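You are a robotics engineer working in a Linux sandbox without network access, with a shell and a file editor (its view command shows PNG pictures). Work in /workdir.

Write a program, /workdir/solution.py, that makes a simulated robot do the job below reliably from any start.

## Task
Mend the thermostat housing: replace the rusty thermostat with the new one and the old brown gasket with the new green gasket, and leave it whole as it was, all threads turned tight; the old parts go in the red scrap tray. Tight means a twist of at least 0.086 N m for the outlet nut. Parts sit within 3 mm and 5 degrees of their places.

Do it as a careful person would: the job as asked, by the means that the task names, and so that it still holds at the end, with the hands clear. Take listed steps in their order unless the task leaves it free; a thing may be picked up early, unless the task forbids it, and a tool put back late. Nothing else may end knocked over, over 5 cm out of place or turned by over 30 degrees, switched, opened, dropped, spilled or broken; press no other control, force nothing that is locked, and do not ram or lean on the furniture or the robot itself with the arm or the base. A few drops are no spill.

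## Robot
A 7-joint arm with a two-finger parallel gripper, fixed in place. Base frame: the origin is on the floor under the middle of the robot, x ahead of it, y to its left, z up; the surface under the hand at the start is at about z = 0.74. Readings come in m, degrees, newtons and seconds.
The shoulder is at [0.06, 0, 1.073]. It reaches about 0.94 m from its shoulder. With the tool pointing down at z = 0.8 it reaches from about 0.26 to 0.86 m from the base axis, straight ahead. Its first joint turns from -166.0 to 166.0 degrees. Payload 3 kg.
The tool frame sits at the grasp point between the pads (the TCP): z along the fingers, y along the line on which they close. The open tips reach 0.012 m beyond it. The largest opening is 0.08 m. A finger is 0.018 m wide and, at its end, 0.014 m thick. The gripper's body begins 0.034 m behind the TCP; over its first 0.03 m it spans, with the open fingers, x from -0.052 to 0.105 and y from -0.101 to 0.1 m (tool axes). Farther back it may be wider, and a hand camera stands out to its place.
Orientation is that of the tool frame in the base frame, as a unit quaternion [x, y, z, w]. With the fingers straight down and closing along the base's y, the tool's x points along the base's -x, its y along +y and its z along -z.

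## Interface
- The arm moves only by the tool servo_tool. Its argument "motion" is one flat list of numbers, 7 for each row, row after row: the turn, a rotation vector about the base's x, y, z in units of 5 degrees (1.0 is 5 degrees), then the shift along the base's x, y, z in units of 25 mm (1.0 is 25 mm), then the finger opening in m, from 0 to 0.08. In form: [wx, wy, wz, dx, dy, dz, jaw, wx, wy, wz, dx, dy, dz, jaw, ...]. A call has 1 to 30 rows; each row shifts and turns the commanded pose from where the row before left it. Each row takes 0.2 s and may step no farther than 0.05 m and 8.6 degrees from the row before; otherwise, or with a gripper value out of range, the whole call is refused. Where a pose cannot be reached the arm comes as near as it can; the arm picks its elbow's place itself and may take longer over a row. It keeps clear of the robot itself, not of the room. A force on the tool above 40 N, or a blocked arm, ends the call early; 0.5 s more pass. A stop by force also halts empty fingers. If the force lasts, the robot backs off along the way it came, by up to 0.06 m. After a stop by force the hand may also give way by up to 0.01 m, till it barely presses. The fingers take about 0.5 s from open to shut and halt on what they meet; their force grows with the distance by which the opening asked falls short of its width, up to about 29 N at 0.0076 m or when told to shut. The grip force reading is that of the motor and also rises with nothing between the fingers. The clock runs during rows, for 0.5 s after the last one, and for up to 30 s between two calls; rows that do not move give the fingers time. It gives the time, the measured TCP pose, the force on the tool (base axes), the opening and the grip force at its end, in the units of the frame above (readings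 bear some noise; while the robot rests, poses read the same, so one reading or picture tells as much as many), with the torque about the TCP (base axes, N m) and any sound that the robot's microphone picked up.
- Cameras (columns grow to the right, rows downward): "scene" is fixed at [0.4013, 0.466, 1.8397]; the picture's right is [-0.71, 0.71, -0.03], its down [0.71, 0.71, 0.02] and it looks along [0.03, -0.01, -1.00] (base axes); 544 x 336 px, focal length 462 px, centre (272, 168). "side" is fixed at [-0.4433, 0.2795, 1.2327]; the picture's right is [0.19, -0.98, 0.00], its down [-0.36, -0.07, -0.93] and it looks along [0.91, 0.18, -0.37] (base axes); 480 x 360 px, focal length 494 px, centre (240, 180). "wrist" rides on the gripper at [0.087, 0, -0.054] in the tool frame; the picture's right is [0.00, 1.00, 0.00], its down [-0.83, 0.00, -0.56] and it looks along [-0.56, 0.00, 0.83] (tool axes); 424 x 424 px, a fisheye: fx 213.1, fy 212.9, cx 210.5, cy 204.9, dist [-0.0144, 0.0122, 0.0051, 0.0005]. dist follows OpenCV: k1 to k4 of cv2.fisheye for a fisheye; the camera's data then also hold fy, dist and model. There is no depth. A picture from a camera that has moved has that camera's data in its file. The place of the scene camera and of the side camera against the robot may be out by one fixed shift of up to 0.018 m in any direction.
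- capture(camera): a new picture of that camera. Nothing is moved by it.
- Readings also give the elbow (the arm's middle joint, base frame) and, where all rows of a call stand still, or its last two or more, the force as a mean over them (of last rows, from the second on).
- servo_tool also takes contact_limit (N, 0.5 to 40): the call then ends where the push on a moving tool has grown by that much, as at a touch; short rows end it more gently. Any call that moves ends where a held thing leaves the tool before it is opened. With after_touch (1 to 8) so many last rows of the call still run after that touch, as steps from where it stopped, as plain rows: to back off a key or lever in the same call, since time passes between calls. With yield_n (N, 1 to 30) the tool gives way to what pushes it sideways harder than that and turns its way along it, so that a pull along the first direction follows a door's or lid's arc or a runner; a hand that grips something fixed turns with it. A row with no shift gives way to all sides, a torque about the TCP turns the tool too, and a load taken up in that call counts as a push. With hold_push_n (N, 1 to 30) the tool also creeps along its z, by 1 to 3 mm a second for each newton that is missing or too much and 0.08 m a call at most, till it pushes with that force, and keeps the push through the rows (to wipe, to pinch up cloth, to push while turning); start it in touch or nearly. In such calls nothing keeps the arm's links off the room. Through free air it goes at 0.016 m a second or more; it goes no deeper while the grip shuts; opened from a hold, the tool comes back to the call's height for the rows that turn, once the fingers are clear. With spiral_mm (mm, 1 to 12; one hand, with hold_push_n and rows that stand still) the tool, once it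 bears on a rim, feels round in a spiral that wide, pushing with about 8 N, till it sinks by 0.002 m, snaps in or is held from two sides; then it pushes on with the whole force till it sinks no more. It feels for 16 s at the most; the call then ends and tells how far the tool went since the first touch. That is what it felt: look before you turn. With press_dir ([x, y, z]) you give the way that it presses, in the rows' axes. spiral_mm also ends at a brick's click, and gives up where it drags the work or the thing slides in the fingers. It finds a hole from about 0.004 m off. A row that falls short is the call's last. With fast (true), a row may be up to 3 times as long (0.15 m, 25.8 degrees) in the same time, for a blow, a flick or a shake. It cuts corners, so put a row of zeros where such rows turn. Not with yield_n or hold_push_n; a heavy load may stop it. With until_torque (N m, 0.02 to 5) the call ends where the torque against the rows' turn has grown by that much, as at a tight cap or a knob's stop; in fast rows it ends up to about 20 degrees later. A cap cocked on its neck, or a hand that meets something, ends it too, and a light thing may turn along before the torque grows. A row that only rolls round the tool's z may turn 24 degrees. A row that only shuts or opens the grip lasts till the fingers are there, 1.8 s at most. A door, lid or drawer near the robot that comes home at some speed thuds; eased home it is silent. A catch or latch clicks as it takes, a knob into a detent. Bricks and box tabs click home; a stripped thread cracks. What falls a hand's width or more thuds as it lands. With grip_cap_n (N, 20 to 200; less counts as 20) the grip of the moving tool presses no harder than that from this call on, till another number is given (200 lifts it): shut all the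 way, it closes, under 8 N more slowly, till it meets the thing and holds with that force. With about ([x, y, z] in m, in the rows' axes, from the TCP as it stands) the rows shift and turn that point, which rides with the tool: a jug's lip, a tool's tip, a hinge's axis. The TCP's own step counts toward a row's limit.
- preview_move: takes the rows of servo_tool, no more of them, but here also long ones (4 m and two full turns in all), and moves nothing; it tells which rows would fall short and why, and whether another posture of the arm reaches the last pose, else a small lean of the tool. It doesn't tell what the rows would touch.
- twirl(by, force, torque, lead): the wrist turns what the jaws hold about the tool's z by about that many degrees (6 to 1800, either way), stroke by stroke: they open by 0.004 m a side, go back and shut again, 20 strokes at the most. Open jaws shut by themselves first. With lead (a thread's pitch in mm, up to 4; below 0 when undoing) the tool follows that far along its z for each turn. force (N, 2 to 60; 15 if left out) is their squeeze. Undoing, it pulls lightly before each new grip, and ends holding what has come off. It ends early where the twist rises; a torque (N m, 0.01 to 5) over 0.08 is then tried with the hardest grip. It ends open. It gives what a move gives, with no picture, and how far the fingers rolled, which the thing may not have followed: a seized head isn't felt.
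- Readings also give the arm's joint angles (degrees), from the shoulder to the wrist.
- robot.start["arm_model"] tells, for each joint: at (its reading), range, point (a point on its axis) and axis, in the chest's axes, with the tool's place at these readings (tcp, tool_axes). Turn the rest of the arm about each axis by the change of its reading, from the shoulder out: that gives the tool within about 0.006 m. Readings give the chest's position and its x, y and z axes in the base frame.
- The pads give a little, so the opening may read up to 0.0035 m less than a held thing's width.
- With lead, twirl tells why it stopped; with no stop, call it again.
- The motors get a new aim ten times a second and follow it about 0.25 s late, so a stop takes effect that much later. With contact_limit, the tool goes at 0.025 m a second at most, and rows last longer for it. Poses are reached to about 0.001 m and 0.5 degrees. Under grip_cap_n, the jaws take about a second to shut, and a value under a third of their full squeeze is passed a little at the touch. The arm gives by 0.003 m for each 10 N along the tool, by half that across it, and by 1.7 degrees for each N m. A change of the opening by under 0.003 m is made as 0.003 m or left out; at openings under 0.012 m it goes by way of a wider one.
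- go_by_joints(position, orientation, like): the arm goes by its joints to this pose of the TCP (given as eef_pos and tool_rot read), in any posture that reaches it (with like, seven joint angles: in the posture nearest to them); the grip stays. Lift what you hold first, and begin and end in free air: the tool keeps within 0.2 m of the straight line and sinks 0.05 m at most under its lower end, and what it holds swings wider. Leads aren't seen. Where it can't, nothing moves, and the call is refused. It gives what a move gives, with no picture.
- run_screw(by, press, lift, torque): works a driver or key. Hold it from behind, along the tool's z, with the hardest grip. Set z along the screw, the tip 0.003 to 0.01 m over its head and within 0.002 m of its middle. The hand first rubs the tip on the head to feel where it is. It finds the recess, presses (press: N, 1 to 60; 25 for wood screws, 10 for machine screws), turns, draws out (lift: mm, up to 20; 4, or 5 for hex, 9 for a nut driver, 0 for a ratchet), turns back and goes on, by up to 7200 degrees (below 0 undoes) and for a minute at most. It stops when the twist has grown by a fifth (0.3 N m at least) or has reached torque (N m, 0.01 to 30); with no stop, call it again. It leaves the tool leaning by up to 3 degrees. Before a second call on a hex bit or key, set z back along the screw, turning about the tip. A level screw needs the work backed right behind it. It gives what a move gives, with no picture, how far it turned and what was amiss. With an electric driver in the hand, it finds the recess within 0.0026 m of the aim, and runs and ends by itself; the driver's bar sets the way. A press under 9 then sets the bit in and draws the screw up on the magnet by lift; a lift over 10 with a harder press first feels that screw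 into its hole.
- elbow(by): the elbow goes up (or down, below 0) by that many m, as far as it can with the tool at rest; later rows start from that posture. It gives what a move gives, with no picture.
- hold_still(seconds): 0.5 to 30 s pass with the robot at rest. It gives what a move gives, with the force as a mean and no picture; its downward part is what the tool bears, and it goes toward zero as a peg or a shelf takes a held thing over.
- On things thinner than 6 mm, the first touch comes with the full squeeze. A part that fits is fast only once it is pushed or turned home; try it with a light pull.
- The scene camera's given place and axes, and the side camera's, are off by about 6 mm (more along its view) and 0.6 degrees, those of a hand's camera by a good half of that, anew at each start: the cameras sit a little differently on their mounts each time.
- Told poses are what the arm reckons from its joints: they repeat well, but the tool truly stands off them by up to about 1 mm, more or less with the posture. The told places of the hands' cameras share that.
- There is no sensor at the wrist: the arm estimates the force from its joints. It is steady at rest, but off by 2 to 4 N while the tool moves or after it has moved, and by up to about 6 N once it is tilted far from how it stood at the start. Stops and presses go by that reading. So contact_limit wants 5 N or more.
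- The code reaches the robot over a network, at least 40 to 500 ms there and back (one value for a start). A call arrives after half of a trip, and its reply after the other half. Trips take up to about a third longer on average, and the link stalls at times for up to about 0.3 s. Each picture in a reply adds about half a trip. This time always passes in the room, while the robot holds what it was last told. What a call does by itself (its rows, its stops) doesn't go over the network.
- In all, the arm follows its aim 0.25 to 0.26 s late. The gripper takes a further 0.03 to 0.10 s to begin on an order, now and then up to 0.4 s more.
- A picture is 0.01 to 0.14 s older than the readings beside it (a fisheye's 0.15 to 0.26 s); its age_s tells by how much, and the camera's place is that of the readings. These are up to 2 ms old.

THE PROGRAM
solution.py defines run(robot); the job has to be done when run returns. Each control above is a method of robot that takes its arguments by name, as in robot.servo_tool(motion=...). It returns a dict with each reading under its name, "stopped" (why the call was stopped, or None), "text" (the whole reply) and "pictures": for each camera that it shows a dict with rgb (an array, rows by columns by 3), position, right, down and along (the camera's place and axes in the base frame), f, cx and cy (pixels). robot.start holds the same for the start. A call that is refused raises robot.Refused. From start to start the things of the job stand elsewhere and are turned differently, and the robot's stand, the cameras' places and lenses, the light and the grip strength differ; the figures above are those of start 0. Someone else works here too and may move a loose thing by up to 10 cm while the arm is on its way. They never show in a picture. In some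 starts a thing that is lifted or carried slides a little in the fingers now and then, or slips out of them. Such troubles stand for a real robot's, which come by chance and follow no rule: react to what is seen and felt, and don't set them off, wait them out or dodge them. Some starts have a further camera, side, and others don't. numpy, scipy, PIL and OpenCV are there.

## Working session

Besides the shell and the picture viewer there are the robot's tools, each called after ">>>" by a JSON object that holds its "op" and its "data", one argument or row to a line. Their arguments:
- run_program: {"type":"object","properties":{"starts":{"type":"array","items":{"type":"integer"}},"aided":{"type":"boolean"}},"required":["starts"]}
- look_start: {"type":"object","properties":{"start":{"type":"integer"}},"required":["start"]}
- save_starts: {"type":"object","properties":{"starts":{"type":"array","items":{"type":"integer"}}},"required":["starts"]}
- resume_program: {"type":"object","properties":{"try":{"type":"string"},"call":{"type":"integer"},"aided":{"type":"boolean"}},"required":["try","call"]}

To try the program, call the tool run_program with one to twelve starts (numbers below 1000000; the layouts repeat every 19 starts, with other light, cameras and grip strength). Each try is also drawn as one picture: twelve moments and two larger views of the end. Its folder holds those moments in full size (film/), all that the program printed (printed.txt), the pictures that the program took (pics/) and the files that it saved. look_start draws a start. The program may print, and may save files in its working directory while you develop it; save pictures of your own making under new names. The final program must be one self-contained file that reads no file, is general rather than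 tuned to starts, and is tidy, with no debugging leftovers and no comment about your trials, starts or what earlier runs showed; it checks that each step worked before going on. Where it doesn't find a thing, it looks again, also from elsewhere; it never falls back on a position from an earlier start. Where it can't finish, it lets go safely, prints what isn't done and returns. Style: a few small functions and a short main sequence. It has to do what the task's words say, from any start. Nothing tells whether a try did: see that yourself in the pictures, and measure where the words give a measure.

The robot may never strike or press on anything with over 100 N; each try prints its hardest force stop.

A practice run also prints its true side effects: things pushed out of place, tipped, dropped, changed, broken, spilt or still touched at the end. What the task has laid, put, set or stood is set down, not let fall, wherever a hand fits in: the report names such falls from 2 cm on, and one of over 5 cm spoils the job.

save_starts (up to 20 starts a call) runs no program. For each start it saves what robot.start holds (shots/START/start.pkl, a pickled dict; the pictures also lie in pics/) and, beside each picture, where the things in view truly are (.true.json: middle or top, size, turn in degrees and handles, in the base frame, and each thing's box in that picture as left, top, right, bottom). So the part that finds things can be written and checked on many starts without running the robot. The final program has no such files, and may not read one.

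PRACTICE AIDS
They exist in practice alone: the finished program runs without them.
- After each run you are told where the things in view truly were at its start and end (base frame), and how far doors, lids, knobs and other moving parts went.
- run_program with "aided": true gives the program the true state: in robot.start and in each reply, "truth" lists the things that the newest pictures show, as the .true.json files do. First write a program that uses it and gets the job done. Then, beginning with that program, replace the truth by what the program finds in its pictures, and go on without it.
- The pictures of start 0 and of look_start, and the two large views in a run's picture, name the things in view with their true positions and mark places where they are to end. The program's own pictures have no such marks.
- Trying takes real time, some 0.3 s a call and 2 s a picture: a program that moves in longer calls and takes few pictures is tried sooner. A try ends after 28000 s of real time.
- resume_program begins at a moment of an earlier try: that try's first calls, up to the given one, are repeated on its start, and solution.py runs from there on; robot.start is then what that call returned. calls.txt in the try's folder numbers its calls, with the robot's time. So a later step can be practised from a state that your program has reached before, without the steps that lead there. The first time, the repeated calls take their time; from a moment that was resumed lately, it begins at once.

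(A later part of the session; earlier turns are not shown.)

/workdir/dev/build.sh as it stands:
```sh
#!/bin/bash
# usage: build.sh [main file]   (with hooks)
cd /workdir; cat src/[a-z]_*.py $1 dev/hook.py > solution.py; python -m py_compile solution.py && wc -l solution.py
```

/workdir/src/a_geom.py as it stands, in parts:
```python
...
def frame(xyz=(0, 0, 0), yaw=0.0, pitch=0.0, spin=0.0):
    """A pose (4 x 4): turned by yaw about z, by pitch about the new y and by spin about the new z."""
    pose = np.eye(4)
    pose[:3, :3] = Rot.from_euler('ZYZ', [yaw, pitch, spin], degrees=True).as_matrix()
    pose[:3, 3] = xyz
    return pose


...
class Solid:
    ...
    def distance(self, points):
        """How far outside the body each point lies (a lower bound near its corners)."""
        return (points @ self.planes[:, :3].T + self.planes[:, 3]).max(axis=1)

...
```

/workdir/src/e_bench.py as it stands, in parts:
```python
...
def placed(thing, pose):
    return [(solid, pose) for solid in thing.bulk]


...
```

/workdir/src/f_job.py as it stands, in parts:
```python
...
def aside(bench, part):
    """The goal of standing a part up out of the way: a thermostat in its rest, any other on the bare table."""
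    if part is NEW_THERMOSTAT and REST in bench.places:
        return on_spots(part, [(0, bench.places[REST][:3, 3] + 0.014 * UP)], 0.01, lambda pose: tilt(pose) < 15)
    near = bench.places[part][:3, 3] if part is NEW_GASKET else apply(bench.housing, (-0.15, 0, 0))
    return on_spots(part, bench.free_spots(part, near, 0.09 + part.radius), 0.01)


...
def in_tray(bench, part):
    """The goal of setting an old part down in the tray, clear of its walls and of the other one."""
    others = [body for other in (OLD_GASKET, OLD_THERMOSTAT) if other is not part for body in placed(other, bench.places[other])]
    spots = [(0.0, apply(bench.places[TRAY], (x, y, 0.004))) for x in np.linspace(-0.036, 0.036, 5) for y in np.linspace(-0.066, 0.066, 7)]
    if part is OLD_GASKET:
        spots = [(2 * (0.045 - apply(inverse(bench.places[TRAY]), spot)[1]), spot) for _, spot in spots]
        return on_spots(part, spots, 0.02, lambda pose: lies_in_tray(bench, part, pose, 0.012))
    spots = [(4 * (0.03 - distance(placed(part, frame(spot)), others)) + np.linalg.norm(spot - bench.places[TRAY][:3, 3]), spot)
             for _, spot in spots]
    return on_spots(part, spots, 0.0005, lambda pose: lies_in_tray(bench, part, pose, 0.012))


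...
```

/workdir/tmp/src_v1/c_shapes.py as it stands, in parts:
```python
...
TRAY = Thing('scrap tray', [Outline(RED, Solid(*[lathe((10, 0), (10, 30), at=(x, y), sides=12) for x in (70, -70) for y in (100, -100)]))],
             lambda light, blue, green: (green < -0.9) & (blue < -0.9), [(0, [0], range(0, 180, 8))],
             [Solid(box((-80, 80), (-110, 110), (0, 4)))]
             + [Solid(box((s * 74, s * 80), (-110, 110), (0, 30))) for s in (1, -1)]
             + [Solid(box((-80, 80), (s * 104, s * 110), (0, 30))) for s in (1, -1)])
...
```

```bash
    show('outlet',OUTLET,aside(b,OUTLET)); show('og',OLD_GASKET,in_tray(b,OLD_GASKET)); show('ot',OLD_THERMOSTAT,in_tray(b,OLD_THERMOSTAT))
    for part in (NEW_THERMOSTAT,NEW_GASKET,OUTLET): show(part.name,part,on_seat(b,part))
    for side in (1,-1): show('nut',NUTS[side],on_stud(b,side))
E
python tmp/t3.py
```

```text
[(np.float64(0.74), '<508.6 558.0 739.3 y82.2 t2.2>'), (np.float64(0.73), '<508.6 558.0 739.3 y82.1 t2.2>'), (np.float64(0.72), '<508.6 557.8 739.4 y86.1 t2.1>'), (np.float64(0.59), '<513.7 581.7 754.8 y-105.0 t59.7>')] 6.1613075733184814
1 [(-45, np.float64(7.6), np.float64(7.6)), (-30, np.float64(14.5), np.float64(14.5)), (0, np.float64(17.6), np.float64(18.5)), (30, np.float64(14.5), np.float64(14.5)), (45, np.float64(7.6), np.float64(7.6))]
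-1 [(-45, np.float64(4.4), np.float64(4.4)), (-30, np.float64(7.2), np.float64(7.2)), (0, np.float64(9.0), np.float64(9.0)), (30, np.float64(7.2), np.float64(7.2)), (45, np.float64(4.4), np.float64(4.4))]
start 0
  nut 0.16 <453.5 255.5 759.2 y-120.0 t165.0> <-180.0 -140.0 0.0 y15.0 t0.0>
  nut 0.2 <226.4 478.8 759.2 y-90.0 t165.0> <-180.0 180.0 0.0 y45.0 t0.0>
  outlet cost 0.34 pick <481.0 480.4 871.3 y-135.0 t180.0> tw -4 w 0.034 put <56.7 480.3 798.3 y-60.0 t180.0> tw 30 part in H <-300.0 300.0 0.0 y75.0 t0.0> 2.9
  og cost 0.04 pick <441.7 441.1 827.8 y135.0 t180.0> tw -94 w 0.0024 put <284.3 693.8 762.9 y-120.0 t180.0> tw -12 part in H <-2.4 343.7 5.1 y105.0 t0.0> 0.8
  ot cost 0.18 pick <481.0 480.4 831.3 y-45.0 t180.0> tw 86 w 0.0115 put <322.7 638.4 797.2 y-90.0 t180.0> tw 22 part in H <-0.1 223.6 5.9 y45.0 t0.0> 1.7
  new thermostat cost 0.02 pick <335.9 356.4 791.3 y-50.5 t180.0> tw 77 w 0.0115 put <481.0 480.4 831.3 y-45.0 t180.0> tw 86 part in H <-0.0 -0.0 40.0 y90.0 t0.0> 0.0
  new gasket cost 0.03 pick <672.5 163.9 757.8 y-150.0 t180.0> tw 15 w 0.0024 put <441.7 441.1 827.8 y135.0 t180.0> tw -94 part in H <0.0 -0.0 70.0 y-0.0 t0.0> 0.0
  water outlet cost 0.01 pick <56.7 480.3 798.3 y-60.0 t180.0> tw 30 w 0.034 put <481.0 480.4 871.3 y-135.0 t180.0> tw -4 part in H <0.0 -0.0 73.0 y-0.0 t0.0> 0.1
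  nut cost 0.05 pick <453.5 255.5 759.2 y-120.0 t165.0> tw 27 w 0.012400000000000001 put <442.7 517.6 849.9 y-15.0 t165.0> tw 112 part in H <0.0 52.0 90.7 y120.0 t0.0> 0.1
  nut cost 0.06 pick <226.4 478.8 759.2 y-90.0 t165.0> tw 19 w 0.012400000000000001 put <519.3 443.3 849.9 y-15.0 t165.0> tw 121 part in H <0.0 -52.0 90.7 y120.0 t0.0> 0.1
start 2
  nut 0.09 <381.6 439.8 757.6 y-90.0 t165.0> <-200.0 -60.0 0.0 y45.0 t0.0>
  nut 0.16 <240.2 465.0 757.6 y-90.0 t165.0> <-280.0 60.0 0.0 y45.0 t0.0>
  outlet cost 0.36 pick <480.7 622.1 869.7 y-135.0 t180.0> tw -11 w 0.034 put <155.4 636.3 796.7 y-60.0 t180.0> tw 39 part in H <-220.0 240.0 0.0 y75.0 t0.0> 3.3
  og cost 0.31 pick <439.7 584.4 828.8 y135.0 t157.0> tw -102 w 0.0024 put <296.2 786.5 763.8 y-150.0 t157.0> tw -43 part in H <2.4 299.8 5.0 y75.0 t0.0> 1.6
  ot cost 0.27 pick <480.7 622.1 829.7 y-45.0 t180.0> tw 79 w 0.0115 put <270.9 818.4 793.1 y-120.0 t157.0> tw -16 part in H <9.3 292.3 7.3 y15.0 t23.0> 1.6
  new thermostat cost 0.03 pick <342.0 595.3 789.7 y-6.9 t180.0> tw 108 w 0.0115 put <480.7 622.1 829.7 y-45.0 t180.0> tw 79 part in H <0.0 0.0 40.0 y-90.0 t0.0> 0.0
  new gasket cost 0.02 pick <534.0 218.5 756.2 y-56.9 t180.0> tw 98 w 0.0024 put <441.4 582.8 826.2 y-45.0 t180.0> tw 78 part in H <0.0 -0.0 70.0 y-0.0 t0.0> 0.0
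  water outlet cost 0.01 pick <155.4 636.3 796.7 y-60.0 t180.0> tw 39 w 0.034 put <480.7 622.1 869.7 y-135.0 t180.0> tw -11 part in H <0.0 -0.0 73.0 y0.0 t0.0> 0.1
  nut cost 0.05 pick <381.6 439.8 757.6 y-90.0 t165.0> tw 36 w 0.012400000000000001 put <442.4 659.2 848.3 y-15.0 t165.0> tw 105 part in H <0.0 52.0 90.7 y120.0 t0.0> 0.1
  nut cost 0.05 pick <240.2 465.0 757.6 y-90.0 t165.0> tw 21 w 0.012400000000000001 put <518.9 584.9 848.3 y-15.0 t165.0> tw 113 part in H <-0.0 -52.0 90.7 y120.0 t0.0> 0.1
start 5
  nut 0.03 <297.7 439.0 757.7 y-120.0 t165.0> <-160.0 0.0 0.0 y15.1 t0.0>
  nut 0.13 <339.2 337.0 757.7 y-90.0 t165.0> <-200.0 -100.0 0.0 y45.1 t0.0>
  outlet cost 0.18 pick <410.2 550.6 869.8 y-135.1 t180.0> tw -13 w 0.034 put <141.4 480.3 796.8 y-60.0 t180.0> tw 40 part in H <-240.0 140.0 0.0 y75.1 t0.0> 3.1
  og cost 0.04 pick <370.9 511.3 826.3 y-45.1 t180.0> tw 76 w 0.0024 put <214.5 764.5 760.2 y60.0 t180.0> tw 161 part in H <-2.1 343.4 3.9 y105.1 t0.0> 0.8
  ot cost 0.17 pick <410.2 550.6 829.8 y-45.1 t180.0> tw 77 w 0.0115 put <211.8 699.3 797.8 y-60.0 t180.0> tw 42 part in H <-35.5 245.4 8.0 y75.1 t0.0> 1.8
  new thermostat cost 0.02 pick <546.5 479.4 789.8 y-63.6 t180.0> tw 72 w 0.0115 put <410.2 550.6 829.8 y-45.1 t180.0> tw 77 part in H <0.0 0.0 40.0 y90.0 t0.0> 0.0
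  new gasket cost 0.05 pick <723.9 431.9 758.2 y179.6 t165.0> tw -33 w 0.0024 put <372.0 510.2 828.2 y-45.1 t165.0> tw 76 part in H <-0.0 0.0 70.0 y-0.0 t0.0> 0.0
  water outlet cost 0.01 pick <141.4 480.3 796.8 y-60.0 t180.0> tw 40 w 0.034 put <410.2 550.6 869.8 y-135.1 t180.0> tw -13 part in H <0.0 -0.0 73.0 y-0.0 t0.0> 0.1
  nut cost 0.05 pick <297.7 439.0 757.7 y-120.0 t165.0> tw -2 w 0.012400000000000001 put <372.0 587.8 848.4 y-15.1 t165.0> tw 103 part in H <-0.0 52.0 90.7 y120.0 t0.0> 0.1
  nut cost 0.05 pick <339.2 337.0 757.7 y-90.0 t165.0> tw 40 w 0.012400000000000001 put <448.4 513.3 848.4 y-15.1 t165.0> tw 112 part in H <-0.0 -52.0 90.7 y120.0 t0.0> 0.1
start 17
  nut 0.08 <255.2 553.6 758.9 y-120.0 t165.0> <-160.0 60.0 0.0 y15.0 t0.0>
  nut 0.15 <240.3 451.7 758.9 y-90.0 t165.0> <-240.0 0.0 0.0 y45.0 t0.0>
  outlet cost 0.23 pick <409.9 623.1 871.0 y-135.0 t180.0> tw -16 w 0.034 put <84.7 523.8 798.0 y-60.0 t180.0> tw 33 part in H <-300.0 160.0 0.0 y75.0 t0.0> 2.6
  og cost 0.17 pick <369.5 584.8 829.4 y-45.0 t165.0> tw 73 w 0.0024 put <243.1 804.3 764.7 y60.0 t165.0> tw 163 part in H <-2.4 300.2 5.3 y105.0 t0.0> 1.8
  ot cost 0.27 pick <409.9 623.1 831.0 y-45.0 t180.0> tw 74 w 0.0115 put <222.7 750.7 799.9 y-120.0 t165.0> tw -18 part in H <-29.4 225.9 10.7 y15.0 t15.0> 2.2
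  new thermostat cost 0.02 pick <385.9 464.5 791.0 y-59.9 t180.0> tw 65 w 0.0115 put <409.9 623.1 831.0 y-45.0 t180.0> tw 74 part in H <0.0 0.0 40.0 y90.0 t0.0> 0.0
  new gasket cost 0.09 pick <709.6 505.5 760.4 y7.5 t150.0> tw 150 w 0.0024 put <368.5 585.9 830.4 y-45.0 t150.0> tw 73 part in H <-0.0 -0.0 70.0 y-0.0 t0.0> 0.0
  water outlet cost 0.01 pick <84.7 523.8 798.0 y-60.0 t180.0> tw 33 w 0.034 put <409.9 623.1 871.0 y-135.0 t180.0> tw -16 part in H <0.0 -0.0 73.0 y-0.0 t0.0> 0.1
  nut cost 0.05 pick <255.2 553.6 758.9 y-120.0 t165.0> tw -11 w 0.012400000000000001 put <371.6 660.2 849.6 y-15.0 t165.0> tw 100 part in H <0.0 52.0 90.7 y120.0 t0.0> 0.1
  nut cost 0.05 pick <240.3 451.7 758.9 y-90.0 t165.0> tw 22 w 0.012400000000000001 put <448.2 586.0 849.6 y-15.0 t165.0> tw 109 part in H <-0.0 -52.0 90.7 y120.0 t0.0> 0.1
start 18
  nut 0.03 <470.9 -49.0 757.2 y-150.0 t165.0> <-160.0 0.0 0.0 y30.2 t0.0>
  nut 0.13 <428.5 49.6 757.2 y-150.0 t165.0> <-200.0 100.0 0.0 y30.2 t0.0>
  outlet cost 0.23 pick <629.6 -50.2 869.2 y179.8 t180.0> tw 5 w 0.034 put <409.1 -209.6 796.2 y180.0 t180.0> tw 31 part in H <-220.0 -160.0 0.0 y0.2 t0.0> 3.0
  og cost 0.03 pick <574.0 -50.0 825.7 y89.8 t180.0> tw -85 w 0.0024 put <653.0 244.4 760.2 y-150.0 t180.0> tw 8 part in H <-5.2 342.7 4.5 y120.2 t0.0> 0.3
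  ot cost 0.18 pick <629.6 -50.2 829.2 y-90.2 t180.0> tw 95 w 0.0115 put <629.9 173.5 794.8 y-120.0 t180.0> tw 43 part in H <-0.3 223.6 5.6 y60.2 t0.0> 2.2
  new thermostat cost 0.02 pick <796.9 -265.1 789.2 y-140.0 t180.0> tw 60 w 0.0115 put <629.6 -50.2 829.2 y-90.2 t180.0> tw 95 part in H <0.0 -0.0 40.0 y90.0 t0.0> 0.0
  new gasket cost 0.04 pick <542.7 -534.4 755.7 y48.6 t180.0> tw -83 w 0.0024 put <574.0 -50.0 825.7 y-90.2 t180.0> tw 95 part in H <0.0 0.0 70.0 y0.0 t0.0> 0.1
  water outlet cost 0.01 pick <409.1 -209.6 796.2 y180.0 t180.0> tw 31 w 0.034 put <629.6 -50.2 869.2 y179.8 t180.0> tw 5 part in H <0.0 -0.0 73.0 y-0.0 t0.0> 0.1
  nut cost 0.05 pick <470.9 -49.0 757.2 y-150.0 t165.0> tw 37 w 0.012400000000000001 put <628.9 3.2 847.9 y-60.2 t165.0> tw 120 part in H <0.0 52.0 90.7 y120.0 t0.0> 0.1
  nut cost 0.06 pick <428.5 49.6 757.2 y-150.0 t165.0> tw 22 w 0.012400000000000001 put <630.2 -103.5 847.9 y-60.2 t165.0> tw 130 part in H <0.0 -52.0 90.7 y120.0 t0.0> 0.1
```

```bash
cd /workdir; python - <<'E'
def sub(f,a,b,n=1):
    s=open(f).read(); assert s.count(a)>=1,(f,a); open(f,'w').write(s.replace(a,b) if n==0 else s.replace(a,b,n))
f='src/f_job.py'
sub(f,"0.09 + part.radius","0.07 + part.radius")
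sub(f,"(4 * (0.03 - distance(placed(part, frame(spot)), others)) + np.linalg.norm(spot - bench.places[TRAY][:3, 3]), spot)","(20 * max(0.015 - distance(placed(part, frame(spot)), others), 0) + np.linalg.norm(spot - bench.places[TRAY][:3, 3]), spot)")
E
dev/build.sh
```

```text
1454 solution.py
```

>>> {"op": "run_program", "data": {
  "starts": [0,2,5,18],
  "aided": true
}}

```text
start 0: the program ran to its end; ended at 1454 s after 665 calls; force stops 12, the hardest at 62 N; side effects: none; picture: runs/013_start0/film.png
truly, at the start (base frame, m): new thermostat middle [0.335, 0.357, 0.765], turned 130.0 degrees; new green gasket middle [0.65, 0.204, 0.749], turned 30.0 degrees; water outlet middle [0.481, 0.481, 0.85], turned -45.0 degrees; outlet nut middle [0.444, 0.518, 0.829], turned -45.0 degrees; outlet nut middle [0.518, 0.444, 0.829], turned -45.0 degrees; rusty thermostat middle [0.481, 0.481, 0.805], turned -45.0 degrees; old brown gasket middle [0.473, 0.473, 0.819], turned -45.0 degrees; red scrap tray inside top [0.276, 0.686, 0.744], turned -45.0 degrees; thermostat rest middle [0.587, 0.318, 0.756], turned -45.0 degrees
truly, at the end (base frame, m): new thermostat middle [0.335, 0.357, 0.765], turned 130.0 degrees; new green gasket middle [0.65, 0.204, 0.749], turned 30.0 degrees; water outlet middle [0.475, 0.474, 0.85], turned -34.0 degrees; outlet nut middle [0.453, 0.283, 0.746], turned -89.0 degrees; outlet nut middle [0.367, 0.226, 0.746], turned -90.0 degrees; old brown gasket middle [0.474, 0.474, 0.819], turned -45.0 degrees; red scrap tray inside top [0.276, 0.686, 0.744], turned -45.0 degrees; leaflet middle [0.634, 0.681, 0.873], turned -33.0 degrees; thermostat rest middle [0.587, 0.318, 0.756], turned -45.0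 degrees; red scrap tray middle [0.276, 0.686, 0.755], turned -45.0 degrees
Stopped: stopped in row 11: the force on the tool passed its limit at 54 N (the readings are from after the stop); the commanded pose is now the measured one. Not done: take off the water outlet; scrap the old gasket; scrap the rusty thermostat; fit the new thermostat; fit the new gasket; fit the water outlet; fit and tighten the left nut; fit and tighten the right nut

start 2: the program ran to its end; ended at 592 s after 304 calls; force stops 0; side effects: none; picture: runs/013_start2/film.png
truly, at the start (base frame, m): new thermostat middle [0.342, 0.596, 0.765], turned -6.0 degrees; new green gasket middle [0.572, 0.244, 0.749], turned -57.0 degrees; water outlet middle [0.481, 0.622, 0.85], turned -45.0 degrees; outlet nut middle [0.444, 0.659, 0.829], turned -45.0 degrees; outlet nut middle [0.518, 0.585, 0.829], turned -45.0 degrees; old brown gasket middle [0.473, 0.615, 0.819], turned -45.0 degrees; red scrap tray inside top [0.276, 0.827, 0.744], turned -45.0 degrees
truly, at the end (base frame, m): new thermostat middle [0.342, 0.596, 0.765], turned -6.0 degrees; new green gasket middle [0.572, 0.244, 0.749], turned -57.0 degrees; water outlet middle [0.481, 0.622, 0.85], turned -45.0 degrees; outlet nut middle [0.379, 0.466, 0.746], turned -59.0 degrees; outlet nut middle [0.284, 0.453, 0.746], turned -60.0 degrees; old brown gasket middle [0.473, 0.615, 0.819], turned -45.0 degrees; red scrap tray inside top [0.276, 0.827, 0.744], turned -45.0 degrees; red scrap tray middle [0.276, 0.827, 0.755], turned -45.0 degrees
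Stopped: the water outlet was not found. Not done: take off the water outlet; scrap the old gasket; scrap the rusty thermostat; fit the new thermostat; fit the new gasket; fit the water outlet; fit and tighten the left nut; fit and tighten the right nut

start 5: the program ran to its end; ended at 656 s after 309 calls; force stops 0; side effects: none; picture: runs/013_start5/film.png
truly, at the start (base frame, m): new thermostat middle [0.546, 0.48, 0.765], turned 52.0 degrees; new green gasket middle [0.726, 0.389, 0.749], turned 180.0 degrees; water outlet middle [0.41, 0.552, 0.85], turned -45.0 degrees; outlet nut middle [0.373, 0.588, 0.829], turned -45.0 degrees; outlet nut middle [0.447, 0.515, 0.829], turned -45.0 degrees; old brown gasket middle [0.403, 0.544, 0.819], turned -45.0 degrees; red scrap tray inside top [0.205, 0.757, 0.744], turned -45.0 degrees
truly, at the end (base frame, m): new thermostat middle [0.546, 0.48, 0.765], turned 52.0 degrees; new green gasket middle [0.726, 0.389, 0.749], turned 180.0 degrees; water outlet middle [0.41, 0.552, 0.85], turned -45.0 degrees; outlet nut middle [0.297, 0.439, 0.746], turned -90.0 degrees; outlet nut middle [0.325, 0.354, 0.746], turned -59.0 degrees; old brown gasket middle [0.403, 0.544, 0.819], turned -45.0 degrees; red scrap tray inside top [0.205, 0.757, 0.744], turned -45.0 degrees; red scrap tray middle [0.205, 0.757, 0.755], turned -45.0 degrees
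Stopped: the water outlet was not found. Not done: take off the water outlet; scrap the old gasket; scrap the rusty thermostat; fit the new thermostat; fit the new gasket; fit the water outlet; fit and tighten the left nut; fit and tighten the right nut

start 18: the program ran to its end; ended at 832 s after 484 calls; force stops 6, the hardest at 64 N; side effects: none; picture: runs/013_start18/film.png
truly, at the start (base frame, m): new thermostat middle [0.797, -0.265, 0.765], turned -141.0 degrees; new green gasket middle [0.511, -0.503, 0.749], turned 48.0 degrees; water outlet middle [0.63, -0.05, 0.85], turned -90.0 degrees; outlet nut middle [0.63, 0.002, 0.829], turned -90.0 degrees; outlet nut middle [0.63, -0.102, 0.829], turned -90.0 degrees; old brown gasket middle [0.62, -0.05, 0.819], turned -90.0 degrees; red scrap tray inside top [0.63, 0.24, 0.744], turned -90.0 degrees
truly, at the end (base frame, m): new thermostat middle [0.797, -0.265, 0.765], turned -141.0 degrees; new green gasket middle [0.511, -0.503, 0.749], turned 48.0 degrees; water outlet middle [0.63, -0.05, 0.85], turned -90.0 degrees; outlet nut middle [0.47, -0.049, 0.746], turned -120.0 degrees; outlet nut middle [0.43, 0.031, 0.746], turned -120.0 degrees; old brown gasket middle [0.62, -0.05, 0.819], turned -90.0 degrees; red scrap tray inside top [0.63, 0.24, 0.744], turned -90.0 degrees; thermostat rest middle [0.59, -0.24, 0.756], turned -90.0 degrees; red scrap tray middle [0.63, 0.24, 0.755], turned -90.0 degrees
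Stopped: the water outlet was not found. Not done: take off the water outlet; scrap the old gasket; scrap the rusty thermostat; fit the new thermostat; fit the new gasket; fit the water outlet; fit and tighten the left nut; fit and tighten the right nut
```

```bash
cd /workdir; cat > dev/lg.sh <<'E'
#!/bin/bash
# compact log: lg.sh RUN [from call] [lines] [width]
awk -v a=${2:-0} '$1>=a' /workdir/runs/$1/log.txt | grep -v "\.stroke" | sed -e 's/   */ /g' -e 's/stopped in row/row/' -e 's/the force on the tool changed by as much as was/touch/' | cut -c1-${4:-190} | head -${3:-80}
E
chmod +x dev/lg.sh; dev/lg.sh 013_start2 25 75; grep "\.stroke" runs/013_start2/log.txt | awk 'NR%6==1' | cut -c1-150
```

```text
 25 46.0 look v7 <482.4 620.5 929.7 y29.9 t179.7> gap 0.0299
 25 46.0 > calibrate [v4 v5 v6 v7 ..7]
 25 46.0 = calibrate -> <480.8 622.0 739.7 y44.9 t0.0> (1.2s)
 25 46.0 = sightings scrap_tray [v1 v2 v3] -> [[0.7515 <275.9 826.6 740.2 y44.6 t6.0>] [0.7507 <276.0 826.7 740.1 y44.6 t5.9>] [0.4243 <253.4 852.0 735.7 y44.3 t4.3>] [0.1697 <1016.8 88.3 73
 25 46.0 = sightings thermostat_rest [v1 v2 v3] -> [[0.8994 <586.3 459.7 739.1 y45.3 t1.7>] [0.8994 <586.3 459.7 739.1 y45.3 t1.7>] [0.8994 <586.3 459.7 739.1 y45.3 t1.7>] [0.3115 <929.1 116
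 25 46.0 = sightings new_gasket [v1 v2 v3] -> [[0.8691 <580.3 249.2 739.3 y33.1 t1.3>] [0.8691 <580.3 249.2 739.3 y33.1 t1.3>] [0.8368 <580.2 249.4 744.1 y33.1 t177.8>] [0.7357 <580.3 249.6 
 25 46.0 = sightings new_thermostat [v1 v2 v3] -> [[0.7442 <341.9 595.0 738.2 y172.1 t0.7>] [0.744 <341.9 595.0 738.2 y172.0 t0.6>] [0.7437 <341.9 594.9 738.2 y-6.9 t0.8>] [0.4527 <359.8 588
 25 46.0 > take_off_nut 1
 26 58.6 > inspect left_nut <444.1 658.9 822.7 y44.9 t0.0>
 30 69.2 look v8 <424.0 626.6 864.5 y179.8 t179.7> gap 0.0799
 33 74.5 look v9 <374.5 539.6 864.2 y-90.3 t179.7> gap 0.0799
 33 74.5 = sightings left_nut [v8 v9] <444.1 658.9 822.7 y44.9 t0.0> 0.06 -> [[0.8633 <444.6 659.2 822.2 y47.0 t1.4>] [0.8446 <444.3 659.1 822.4 y55.6 t1.5>] [0.8333 <444.6 659.2 822.2 y47.0
 33 74.5 = inspect -> <444.7 659.3 822.2 y47.0 t0.0> (2.2s)
 33 74.5 = strokes_up 1 -> 0 (2.2s)
 33 74.5 > unscrew 1 0
 105 217.9 = comes_off -> False (0.0s)
 109 223.8 = comes_off -> False (0.0s)
 113 229.3 = comes_off -> False (0.0s)
 117 234.9 = comes_off -> False (0.0s)
 121 240.4 = comes_off -> False (0.0s)
 124 245.3 = comes_off -> True (0.0s)
 125 246.9 > put 0.012
 125 246.9 > lower 
 128 253.4 look v10 <381.0 468.2 777.5 y-90.0 t164.6> gap 0.0123
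 128 253.4 in_hand match 0.85 shift [-0.5 -0. 0.6] turn [-0. 0. 0.]
 135 262.4 stop: row 7: touch aske [0.3814, 0.4677, 0.7588] F [-2.1, -0.1, 2.0] gap 0.0123
 135 262.4 = lower -> 0.0005171 (1.4s)
 137 264.9 > take_off_nut 1
 138 266.3 > inspect left_nut <381.4 466.4 740.2 y90.0 t0.3>
 141 269.4 look v11 <381.2 466.8 782.2 y-94.8 t179.6> gap 0.0796
 144 275.0 look v12 <381.5 466.7 781.7 y-4.9 t179.6> gap 0.0796
 144 275.0 = sightings left_nut [v11 v12] <381.4 466.4 740.2 y90.0 t0.3> 0.06 -> [[0.9455 <379.2 466.2 739.8 y89.9 t0.8>] [0.9171 <379.2 466.2 739.8 y88.9 t0.9>] [0.915 <379.2 466.3 739.8 y1
 144 275.0 = inspect -> <379.2 466.3 739.7 y89.9 t0.0> (0.6s)
 144 275.0 = strokes_up 1 -> None (0.6s)
 144 275.0 = take_off_nut -> True (0.6s)
 144 275.0 > take_off_nut -1
 145 276.7 > inspect right_nut <517.5 585.2 822.7 y44.9 t0.0>
 148 281.7 look v13 <492.9 554.2 864.0 y-68.2 t179.7> gap 0.0796
 151 286.9 look v14 <431.7 474.7 863.9 y-158.1 t179.8> gap 0.0796
 151 286.9 = sightings right_nut [v13 v14] <517.5 585.2 822.7 y44.9 t0.0> 0.06 -> [[0.9229 <517.4 585.6 822.4 y43.1 t2.0>] [0.8929 <517.4 585.6 822.4 y43.1 t2.0>] [0.8846 <517.4 585.1 822.8 
 151 286.9 = inspect -> <517.5 585.7 822.4 y43.1 t0.0> (0.7s)
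 151 286.9 = strokes_up -1 -> 0 (0.7s)
 151 286.9 > unscrew -1 0
 223 428.1 = comes_off -> False (0.0s)
 227 433.9 = comes_off -> False (0.0s)
 231 439.4 = comes_off -> False (0.0s)
 235 445.0 = comes_off -> False (0.0s)
 239 450.8 = comes_off -> False (0.0s)
 242 455.5 = comes_off -> True (0.0s)
 243 457.0 > put 0.012
 243 457.0 > lower 
 246 463.7 look v15 <282.0 451.9 777.1 y-89.5 t165.5> gap 0.0125
 246 463.7 in_hand match 0.85 shift [-0.4 0. -0.7] turn [-0. 1.2 0. ]
 253 472.4 stop: row 6: touch aske [0.2835, 0.4509, 0.7572] F [-0.7, -0.6, 1.2] gap 0.0125
 253 472.4 = lower -> 0.0004826 (1.1s)
 255 474.9 > take_off_nut -1
 256 476.3 > inspect right_nut <283.4 453.0 740.1 y90.3 t0.2>
 259 479.3 look v16 <283.0 452.9 782.5 y-86.6 t179.7> gap 0.0801
 262 484.6 look v17 <282.7 453.0 782.6 y-176.6 t179.8> gap 0.0801
 262 484.6 = sightings right_nut [v16 v17] <283.4 453.0 740.1 y90.3 t0.2> 0.06 -> [[0.9482 <283.5 453.1 739.9 y88.9 t0.3>] [0.9182 <283.5 453.1 739.9 y88.9 t0.3>] [0.9045 <283.5 453.1 739.9 
 262 484.6 = inspect -> <283.5 453.1 739.7 y88.9 t0.0> (0.5s)
 262 484.6 = strokes_up -1 -> None (0.5s)
 262 484.6 = take_off_nut -> True (0.5s)
 262 484.6 > take_off_outlet 
 263 486.4 > inspect water_outlet <480.8 622.0 812.7 y44.9 t0.0>
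 266 492.5 look v18 <481.1 622.3 916.8 y175.8 t179.6> gap 0.0801
 269 497.7 look v19 <480.8 622.1 917.2 y-94.5 t179.8> gap 0.0801
 269 497.7 = sightings water_outlet [v18 v19] <480.8 622.0 812.7 y44.9 t0.0> 0.06 -> [] (0.6s)
 269 497.7 = sightings water_outlet [v19] <480.8 622.0 812.7 y44.9 t0.0> 0.2 -> [[0.3053 <465.0 759.6 777.3 y-137.9 t105.7>] [0.2716 <471.9 700.7 739.7 y66.5 t0.7>] [0.2636 <401.7 569.0 784.
 269 497.7 > search water_outlet [0.4808 0.622 0.8127]
 272 503.7 look v20 <480.9 622.0 939.8 y-124.1 t179.9> gap 0.0801
 275 509.8 look v21 <480.9 622.3 939.9 y-4.5 t179.9> gap 0.0801
 275 509.8 = sightings water_outlet [v20 v21] -> [[0.3034 <269.0 311.2 777.2 y90.8 t106.0>] [0.1854 <264.7 265.8 739.7 y16.3 t0.3>] [0.178 <516.5 677.9 741.5 y122.2 t3.5>] [0.1766 <523.2 685
 278 521.0 look v22 <430.3 573.9 1039.7 y-135.5 t179.7> gap 0.0801
 281 526.7 look v23 <283.0 724.0 1039.8 y-135.5 t179.7> gap 0.0801
  41   88.3    .stroke 0 False e0 [ 0.1  0.1 -0.1] e1 [-0.2  0.4 -0.1] gap 0.0125 F [0.5, 0.2, 1.3] J7 -91.0
  53  113.2    .stroke 6 False e0 [-0.4 -0.6 -0.1] e1 [-0.2  0.2 -0.3] gap 0.0125 F [-0.8, 2.3, -0.6] J7 -92.0
  65  138.8    .stroke 12 False e0 [1.3 0.5 0. ] e1 [0.8 0.  0.8] gap 0.0125 F [3.0, 1.5, 1.0] J7 -93.4
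  77  162.5    .stroke 18 False e0 [-0.5 -0.5 -0.2] e1 [-0.3  0.1  1. ] gap 0.0123 F [-1.3, 2.5, 3.3] J7 -93.7
  89  188.0    .stroke 24 False e0 [-0.5 -0.4 -0.1] e1 [-0.2  0.2  0.1] gap 0.0125 F [1.0, 2.0, 1.7] J7 -94.6
 101  212.2    .stroke 30 False e0 [ 0.5 -0.3  0.8] e1 [ 0.5  0.1 -1.3] gap 0.0125 F [3.2, -1.5, 0.7] J7 -96.2
 123  244.4    .stroke 36 False e0 [-0.1  0.1  0.5] e1 [-0.2 -0.1  0.9] gap 0.0123 F [0.6, 0.4, 2.0] J7 -97.4
 169  323.1    .stroke 5 False e0 [ 0.2 -0.6  0.8] e1 [ 0.4  0.2 -0.2] gap 0.0125 F [-1.8, 0.7, -0.2] J7 -118.1
 181  346.2    .stroke 11 False e0 [-0.1  0.5  0.5] e1 [ 1.1  0.1 -0.6] gap 0.0125 F [2.4, 3.1, 0.2] J7 -117.8
 193  371.8    .stroke 17 False e0 [-0.1 -0.1  0.4] e1 [ 0.4  0.4 -0.7] gap 0.0125 F [0.0, 0.5, -2.5] J7 -116.0
 205  395.7    .stroke 23 False e0 [-0.2 -0.   0.3] e1 [-0.2  0.2 -0.1] gap 0.0125 F [0.6, -1.0, 1.8] J7 -116.1
 217  418.5    .stroke 29 False e0 [ 0.2  0.1 -0. ] e1 [-0.1  0.4  0.1] gap 0.0125 F [-2.3, -1.2, 0.6] J7 -115.0
 237  448.9    .stroke 35 False e0 [-0.  -0.5 -0.1] e1 [ 0.5  0.5 -0.4] gap 0.0125 F [0.0, -0.4, 2.0] J7 -113.3
```

```bash
cd /workdir; grep -n "passed its limit" runs/013_start18/log.txt runs/013_start0/log.txt | cut -c1-220; grep -B14 -m1 "passed its limit" runs/013_start18/log.txt | cut -c1-200
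```

```text
runs/013_start18/log.txt:190: 314  555.3       stop: stopped in row 12: the force on the tool passed its limit at 41 N (the [0.2405, -0.248, 0.7228] F [-0.1, 1.3, 0.4] gap 0.0801
runs/013_start18/log.txt:191: 314  555.3    ! inspect Mishap stopped in row 12: the force on the tool passed its limit at 41 N (the readings are from after the stop); the commanded pose is now the measured one
runs/013_start18/log.txt:192: 314  555.3   ! search Mishap stopped in row 12: the force on the tool passed its limit at 41 N (the readings are from after the stop); the commanded pose is now the measured one
runs/013_start18/log.txt:193: 314  555.3  ! take_off_outlet Mishap stopped in row 12: the force on the tool passed its limit at 41 N (the readings are from after the stop); the commanded pose is now the measured one
runs/013_start18/log.txt:222: 344  605.4       stop: stopped in row 11: the force on the tool passed its limit at 64 N (the [0.2953, -0.312, 0.7503] F [0.2, 0.6, 0.1] gap 0.0801
runs/013_start18/log.txt:223: 344  605.4    ! inspect Mishap stopped in row 11: the force on the tool passed its limit at 64 N (the readings are from after the stop); the commanded pose is now the measured one
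runs/013_start18/log.txt:224: 344  605.4   ! search Mishap stopped in row 11: the force on the tool passed its limit at 64 N (the readings are from after the stop); the commanded pose is now the measured one
runs/013_start18/log.txt:225: 344  605.4  ! take_off_outlet Mishap stopped in row 11: the force on the tool passed its limit at 64 N (the readings are from after the stop); the commanded pose is now the measured one
runs/013_start18/log.txt:250: 369  649.5       stop: stopped in row 8: the force on the tool passed its limit at 40 N (the  [0.3942, -0.3622, 0.7571] F [1.1, 0.7, 1.2] gap 0.0801
runs/013_start18/log.txt:251: 369  649.5    ! inspect Mishap stopped in row 8: the force on the tool passed its limit at 40 N (the readings are from after the stop); the commanded pose is now the measured one
runs/013_start18/log.txt:252: 369  649.5   ! search Mishap stopped in row 8: the force on the tool passed its limit at 40 N (the readings are from after the stop); the commanded pose is now the measured one
runs/013_start18/log.txt:253: 369  649.5  ! take_off_outlet Mishap stopped in row 8: the force on the tool passed its limit at 40 N (the readings are from after the stop); the commanded pose is now the measured one
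runs/013_start18/log.txt:270: 384  669.9       stop: stopped in row 11: the force on the tool passed its limit at 47 N (the [0.317, -0.3792, 0.7573] F [-0.9, 2.7, -0.2] gap 0.077
runs/013_start18/log.txt:271: 384  669.9    ! inspect Mishap stopped in row 11: the force on the tool passed its limit at 47 N (the readings are from after the stop); the commanded pose is now the measured one
runs/013_start18/log.txt:272: 384  669.9   ! search Mishap stopped in row 11: the force on the tool passed its limit at 47 N (the readings are from after the stop); the commanded pose is now the measured one
runs/013_start18/log.txt:273: 384  669.9  ! take_off_outlet Mishap stopped in row 11: the force on the tool passed its limit at 47 N (the readings are from after the stop); the commanded pose is now the measured one
runs/013_start18/log.txt:298: 409  710.5       stop: stopped in row 7: the force on the tool passed its limit at 47 N (the  [0.443, -0.3988, 0.7588] F [1.3, 2.3, 0.6] gap 0.0797
runs/013_start18/log.txt:299: 409  710.5    ! inspect Mishap stopped in row 7: the force on the tool passed its limit at 47 N (the readings are from after the stop); the commanded pose is now the measured one
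runs/013_start18/log.txt:300: 409  710.5   ! search Mishap stopped in row 7: the force on the tool passed its limit at 47 N (the readings are from after the stop); the commanded pose is now the measured one
runs/013_start18/log.txt:301: 409  710.5  ! take_off_outlet Mishap stopped in row 7: the force on the tool passed its limit at 47 N (the readings are from after the stop); the commanded pose is now the measured one
runs/013_start18/log.txt:326: 434  748.2       stop: stopped in row 7: the force on the tool passed its limit at 40 N (the  [0.4732, -0.4195, 0.7617] F [0.2, 0.6, 1.0] gap 0.0797
runs/013_start18/log.txt:327: 434  748.2    ! inspect Mishap stopped in row 7: the force on the tool passed its limit at 40 N (the readings are from after the stop); the commanded pose is now the measured one
runs/013_start18/log.txt:328: 434  748.2   ! search Mishap stopped in row 7: the force on the tool passed its limit at 40 N (the readings are from after the stop); the commanded pose is now the measured one
runs/013_start18/log.txt:329: 434  748.2  ! take_off_outlet Mishap stopped in row 7: the force on the tool passed its limit at 40 N (the readings are from after the stop); the commanded pose is now the measured one
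runs/013_start0/log.txt:175: 307  557.9      stop: stopped in row 11: the force on the tool passed its limit at 50 N (the [0.4306, 0.4903, 0.8763] F [-1.8, 0.1, 0.1] gap 0.0794
runs/013_start0/log.txt:176: 307  557.9   ! search Mishap stopped in row 11: the force on the tool passed its limit at 50 N (the readings are from after the stop); the commanded pose is now the measured one
runs/013_start0/log.txt:177: 307  557.9  ! take_off_outlet Mishap stopped in row 11: the force on the tool passed its limit at 50 N (the readings are from after the stop); the commanded pose is now the measured one
runs/013_start0/log.txt:185: 315  576.9       stop: stopped in row 5: the force on the tool passed its limit at 62 N (the  [0.5127, 0.494, 0.8998] F [-1.0, -0.9, -0.7] gap 0.0794
runs/013_start0/log.txt:186: 315  576.9    ! inspect Mishap stopped in row 5: the force on the tool passed its limit at 62 N (the readings are from after the stop); the commanded pose is now the measured one
runs/013_start0/log.txt:187: 315  576.9   ! search Mishap stopped in row 5: the force on the tool passed its limit at 62 N (the readings are from after the stop); the commanded pose is now the measured one
runs/013_start0/log.txt:188: 315  576.9  ! take_off_outlet Mishap stopped in row 5: the force on the tool passed its limit at 62 N (the readings are from after the stop); the commanded pose is now the measured one
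runs/013_start0/log.txt:218: 361  689.6      stop: stopped in row 11: the force on the tool passed its limit at 54 N (the [0.4342, 0.4782, 0.8758] F [0.0, 3.8, -0.3] gap 0.0797
runs/013_start0/log.txt:219: 361  689.6   ! search Mishap stopped in row 11: the force on the tool passed its limit at 54 N (the readings are from after the stop); the commanded pose is now the measured one
runs/013_start0/log.txt:220: 361  689.6  ! take_off_outlet Mishap stopped in row 11: the force on the tool passed its limit at 54 N (the readings are from after the stop); the commanded pose is now the measured one
runs/013_start0/log.txt:254: 412  805.1      stop: stopped in row 12: the force on the tool passed its limit at 60 N (the [0.4349, 0.4791, 0.8749] F [-0.6, 3.8, 0.8] gap 0.0797
runs/013_start0/log.txt:255: 412  805.1   ! search Mishap stopped in row 12: the force on the tool passed its limit at 60 N (the readings are from after the stop); the commanded pose is now the measured one
runs/013_start0/log.txt:256: 412  805.1  ! take_off_outlet Mishap stopped in row 12: the force on the tool passed its limit at 60 N (the readings are from after the stop); the commanded pose is now the measured one
runs/013_start0/log.txt:281: 451  906.7      stop: stopped in row 12: the force on the tool passed its limit at 53 N (the [0.4451, 0.4571, 0.8716] F [6.7, -5.3, 2.9] gap 0.0799
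runs/013_start0/log.txt:282: 451  906.7   ! search Mishap stopped in row 12: the force on the tool passed its limit at 53 N (the readings are from after the stop); the commanded pose is now the measured one
runs/013_start0/log.txt:283: 451  906.7  ! take_off_outlet Mishap stopped in row 12: the force on the tool passed its limit at 53 N (the readings are from after the stop); the commanded pose is now the measured one
runs/013_start0/log.txt:303: 484  995.7      stop: stopped in row 12: the force on the tool passed its limit at 55 N (the [0.4327, 0.4787, 0.8762] F [1.4, 4.4, -1.0] gap 0.0797
runs/013_start0/log.txt:304: 484  995.7   ! search Mishap stopped in row 12: the force on the tool passed its limit at 55 N (the readings are from after the stop); the commanded pose is now the measured one
runs/013_start0/log.txt:305: 484  995.7  ! take_off_outlet Mishap stopped in row 12: the force on the tool passed its limit at 55 N (the readings are from after the stop); the commanded pose is now the measured one
runs/013_start0/log.txt:313: 492 1014.7       stop: stopped in row 5: the force on the tool passed its limit at 60 N (the  [0.492, 0.5048, 0.8999] F [-2.0, -0.3, 2.2] gap 0.0794
runs/013_start0/log.txt:314: 492 1014.7    ! inspect Mishap stopped in row 5: the force on the tool passed its limit at 60 N (the readings are from after the stop); the commanded pose is now the measured one
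runs/013_start0/log.txt:315: 492 1014.7   ! search Mishap stopped in row 5: the force on the tool passed its limit at 60 N (the readings are from after the stop); the commanded pose is now the measured one
runs/013_start0/log.txt:316: 492 1014.7  ! take_off_outlet Mishap stopped in row 5: the force on the tool passed its limit at 60 N (the readings are from after the stop); the commanded pose is now the measured one
runs/013_start0/log.txt:320: 495 1018.8      stop: stopped in row 5: the force on the tool passed its limit at 56 N (the  [0.502, 0.5278, 0.8999] F [-0.3, -0.2, 2.2] gap 0.0794
runs/013_start0/log.txt:321: 495 1018.8   ! inspect Mishap stopped in row 5: the force on the tool passed its limit at 56 N (the readings are from after the stop); the commanded pose is now the measured one
runs/013_start0/log.txt:322: 495 1018.8  ! take_off_outlet Mishap stopped in row 5: the force on the tool passed its limit at 56 N (the readings are from after the stop); the commanded pose is now the measured one
runs/013_start0/log.txt:347: 535 1126.4      stop: stopped in row 12: the force on the tool passed its limit at 60 N (the [0.4363, 0.478, 0.875] F [-0.8, 4.4, 1.5] gap 0.0797
runs/013_start0/log.txt:348: 535 1126.4   ! search Mishap stopped in row 12: the force on the tool passed its limit at 60 N (the readings are from after the stop); the commanded pose is now the measured one
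runs/013_start0/log.txt:349: 535 1126.4  ! take_off_outlet Mishap stopped in row 12: the force on the tool passed its limit at 60 N (the readings are from after the stop); the commanded pose is now the measured one
runs/013_start0/log.txt:384: 586 1250.8      stop: stopped in row 11: the force on the tool passed its limit at 49 N (the [0.4351, 0.4791, 0.8739] F [0.3, 3.1, -0.9] gap 0.0797
runs/013_start0/log.txt:385: 586 1250.8   ! search Mishap stopped in row 11: the force on the tool passed its limit at 49 N (the readings are from after the stop); the commanded pose is now the measured one
runs/013_start0/log.txt:386: 586 1250.8  ! take_off_outlet Mishap stopped in row 11: the force on the tool passed its limit at 49 N (the readings are from after the stop); the commanded pose is now the measured one
runs/013_start0/log.txt:411: 625 1352.7      stop: stopped in row 11: the force on the tool passed its limit at 52 N (the [0.436, 0.4789, 0.8734] F [2.4, 5.0, 0.4] gap 0.0797
runs/013_start0/log.txt:412: 625 1352.7   ! search Mishap stopped in row 11: the force on the tool passed its limit at 52 N (the readings are from after the stop); the commanded pose is now the measured one
runs/013_start0/log.txt:413: 625 1352.7  ! take_off_outlet Mishap stopped in row 11: the force on the tool passed its limit at 52 N (the readings are from after the stop); the commanded pose is now the measured one
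runs/013_start0/log.txt:438: 664 1452.7      stop: stopped in row 11: the force on the tool passed its limit at 54 N (the [0.4338, 0.4788, 0.8744] F [0.5, 6.0, -0.2] gap 0.0797
runs/013_start0/log.txt:439: 664 1452.7   ! search Mishap stopped in row 11: the force on the tool passed its limit at 54 N (the readings are from after the stop); the commanded pose is now the measured one
runs/013_start0/log.txt:440: 664 1452.7  ! take_off_outlet Mishap stopped in row 11: the force on the tool passed its limit at 54 N (the readings are from after the stop); the commanded pose is now the measured one
 294  504.4    = sightings  water_outlet [v24 v25 v26] -> [[0.2633 <563.7 5.9 778.9 y137.1 t3.2>] [0.2484 <192.3 5.9 782.8 y27.5 t105.9>] [0.2345 <168.2 -27.8 733.8 y22.1 t2.0>] [0.2206 <578.2 -41.1 7
 295  513.6      stop:  [0.389, -0.1199, 0.8949] F [-0.7, 1.9, -0.4] gap 0.0801 out of reach, approached as far as the arm can: row 8 (row 8: joint 5, 6 at its end (1 is at the shoulder); short by 0.0
 297  514.8    look v27 <389.2 -120.0 894.8 y150.8 t175.7> gap 0.0801
 300  519.8    look v28 <389.2 129.4 894.6 y-179.4 t175.7> gap 0.0801
 301  522.8      stop:  [0.3887, 0.1293, 0.892] F [0.5, 0.5, 0.4] gap 0.0801 out of reach, approached as far as the arm can: row 10 (row 10: joint 5, 6 at its end (1 is at the shoulder); short by 0.00
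 304  525.7    look v29 <388.9 129.2 891.8 y111.2 t175.1> gap 0.0801
 304  525.7    = sightings  water_outlet [v27 v28 v29] -> [[0.3097 <574.3 -125.6 771.6 y-150.0 t105.1>] [0.3027 <571.7 -124.3 773.1 y-149.7 t106.4>] [0.2776 <554.8 -116.4 787.5 y-150.5 t100.0>] [0.200
 307  537.0    look v30 <187.4 -171.2 892.5 y-178.8 t175.1> gap 0.0801
 308  538.7      stop:  [0.1871, -0.126, 0.8924] F [0.9, -0.3, -0.1] gap 0.0801 out of reach, approached as far as the arm can: row 4 (row 4: the arm would meet the robot's body; short by 0.015 m and 
 310  539.8    look v31 <187.2 -126.1 892.4 y-178.8 t175.1> gap 0.0801
 311  541.1      stop:  [0.1872, -0.1261, 0.8924] F [1.0, -0.3, -0.1] gap 0.0801 out of reach, approached as far as the arm can: row 2 (row 2: the arm would meet the robot's body; short by 0.02 m and 
 313  542.3    look v32 <187.2 -126.1 892.4 y-178.8 t175.1> gap 0.0801
 313  542.3    = sightings  water_outlet [v30 v31 v32] -> [[0.6121 <628.0 -98.8 732.6 y117.1 t3.9>] [0.5004 <531.0 -75.6 772.5 y26.0 t3.9>] [0.5002 <531.2 -75.6 772.5 y26.0 t3.9>] [0.4672 <535.5 -72.8
 313  542.3    > inspect  water_outlet <628.0 -98.8 732.6 y117.1 t3.9>
 314  555.3       stop: stopped in row 12: the force on the tool passed its limit at 41 N (the [0.2405, -0.248, 0.7228] F [-0.1, 1.3, 0.4] gap 0.0801
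```

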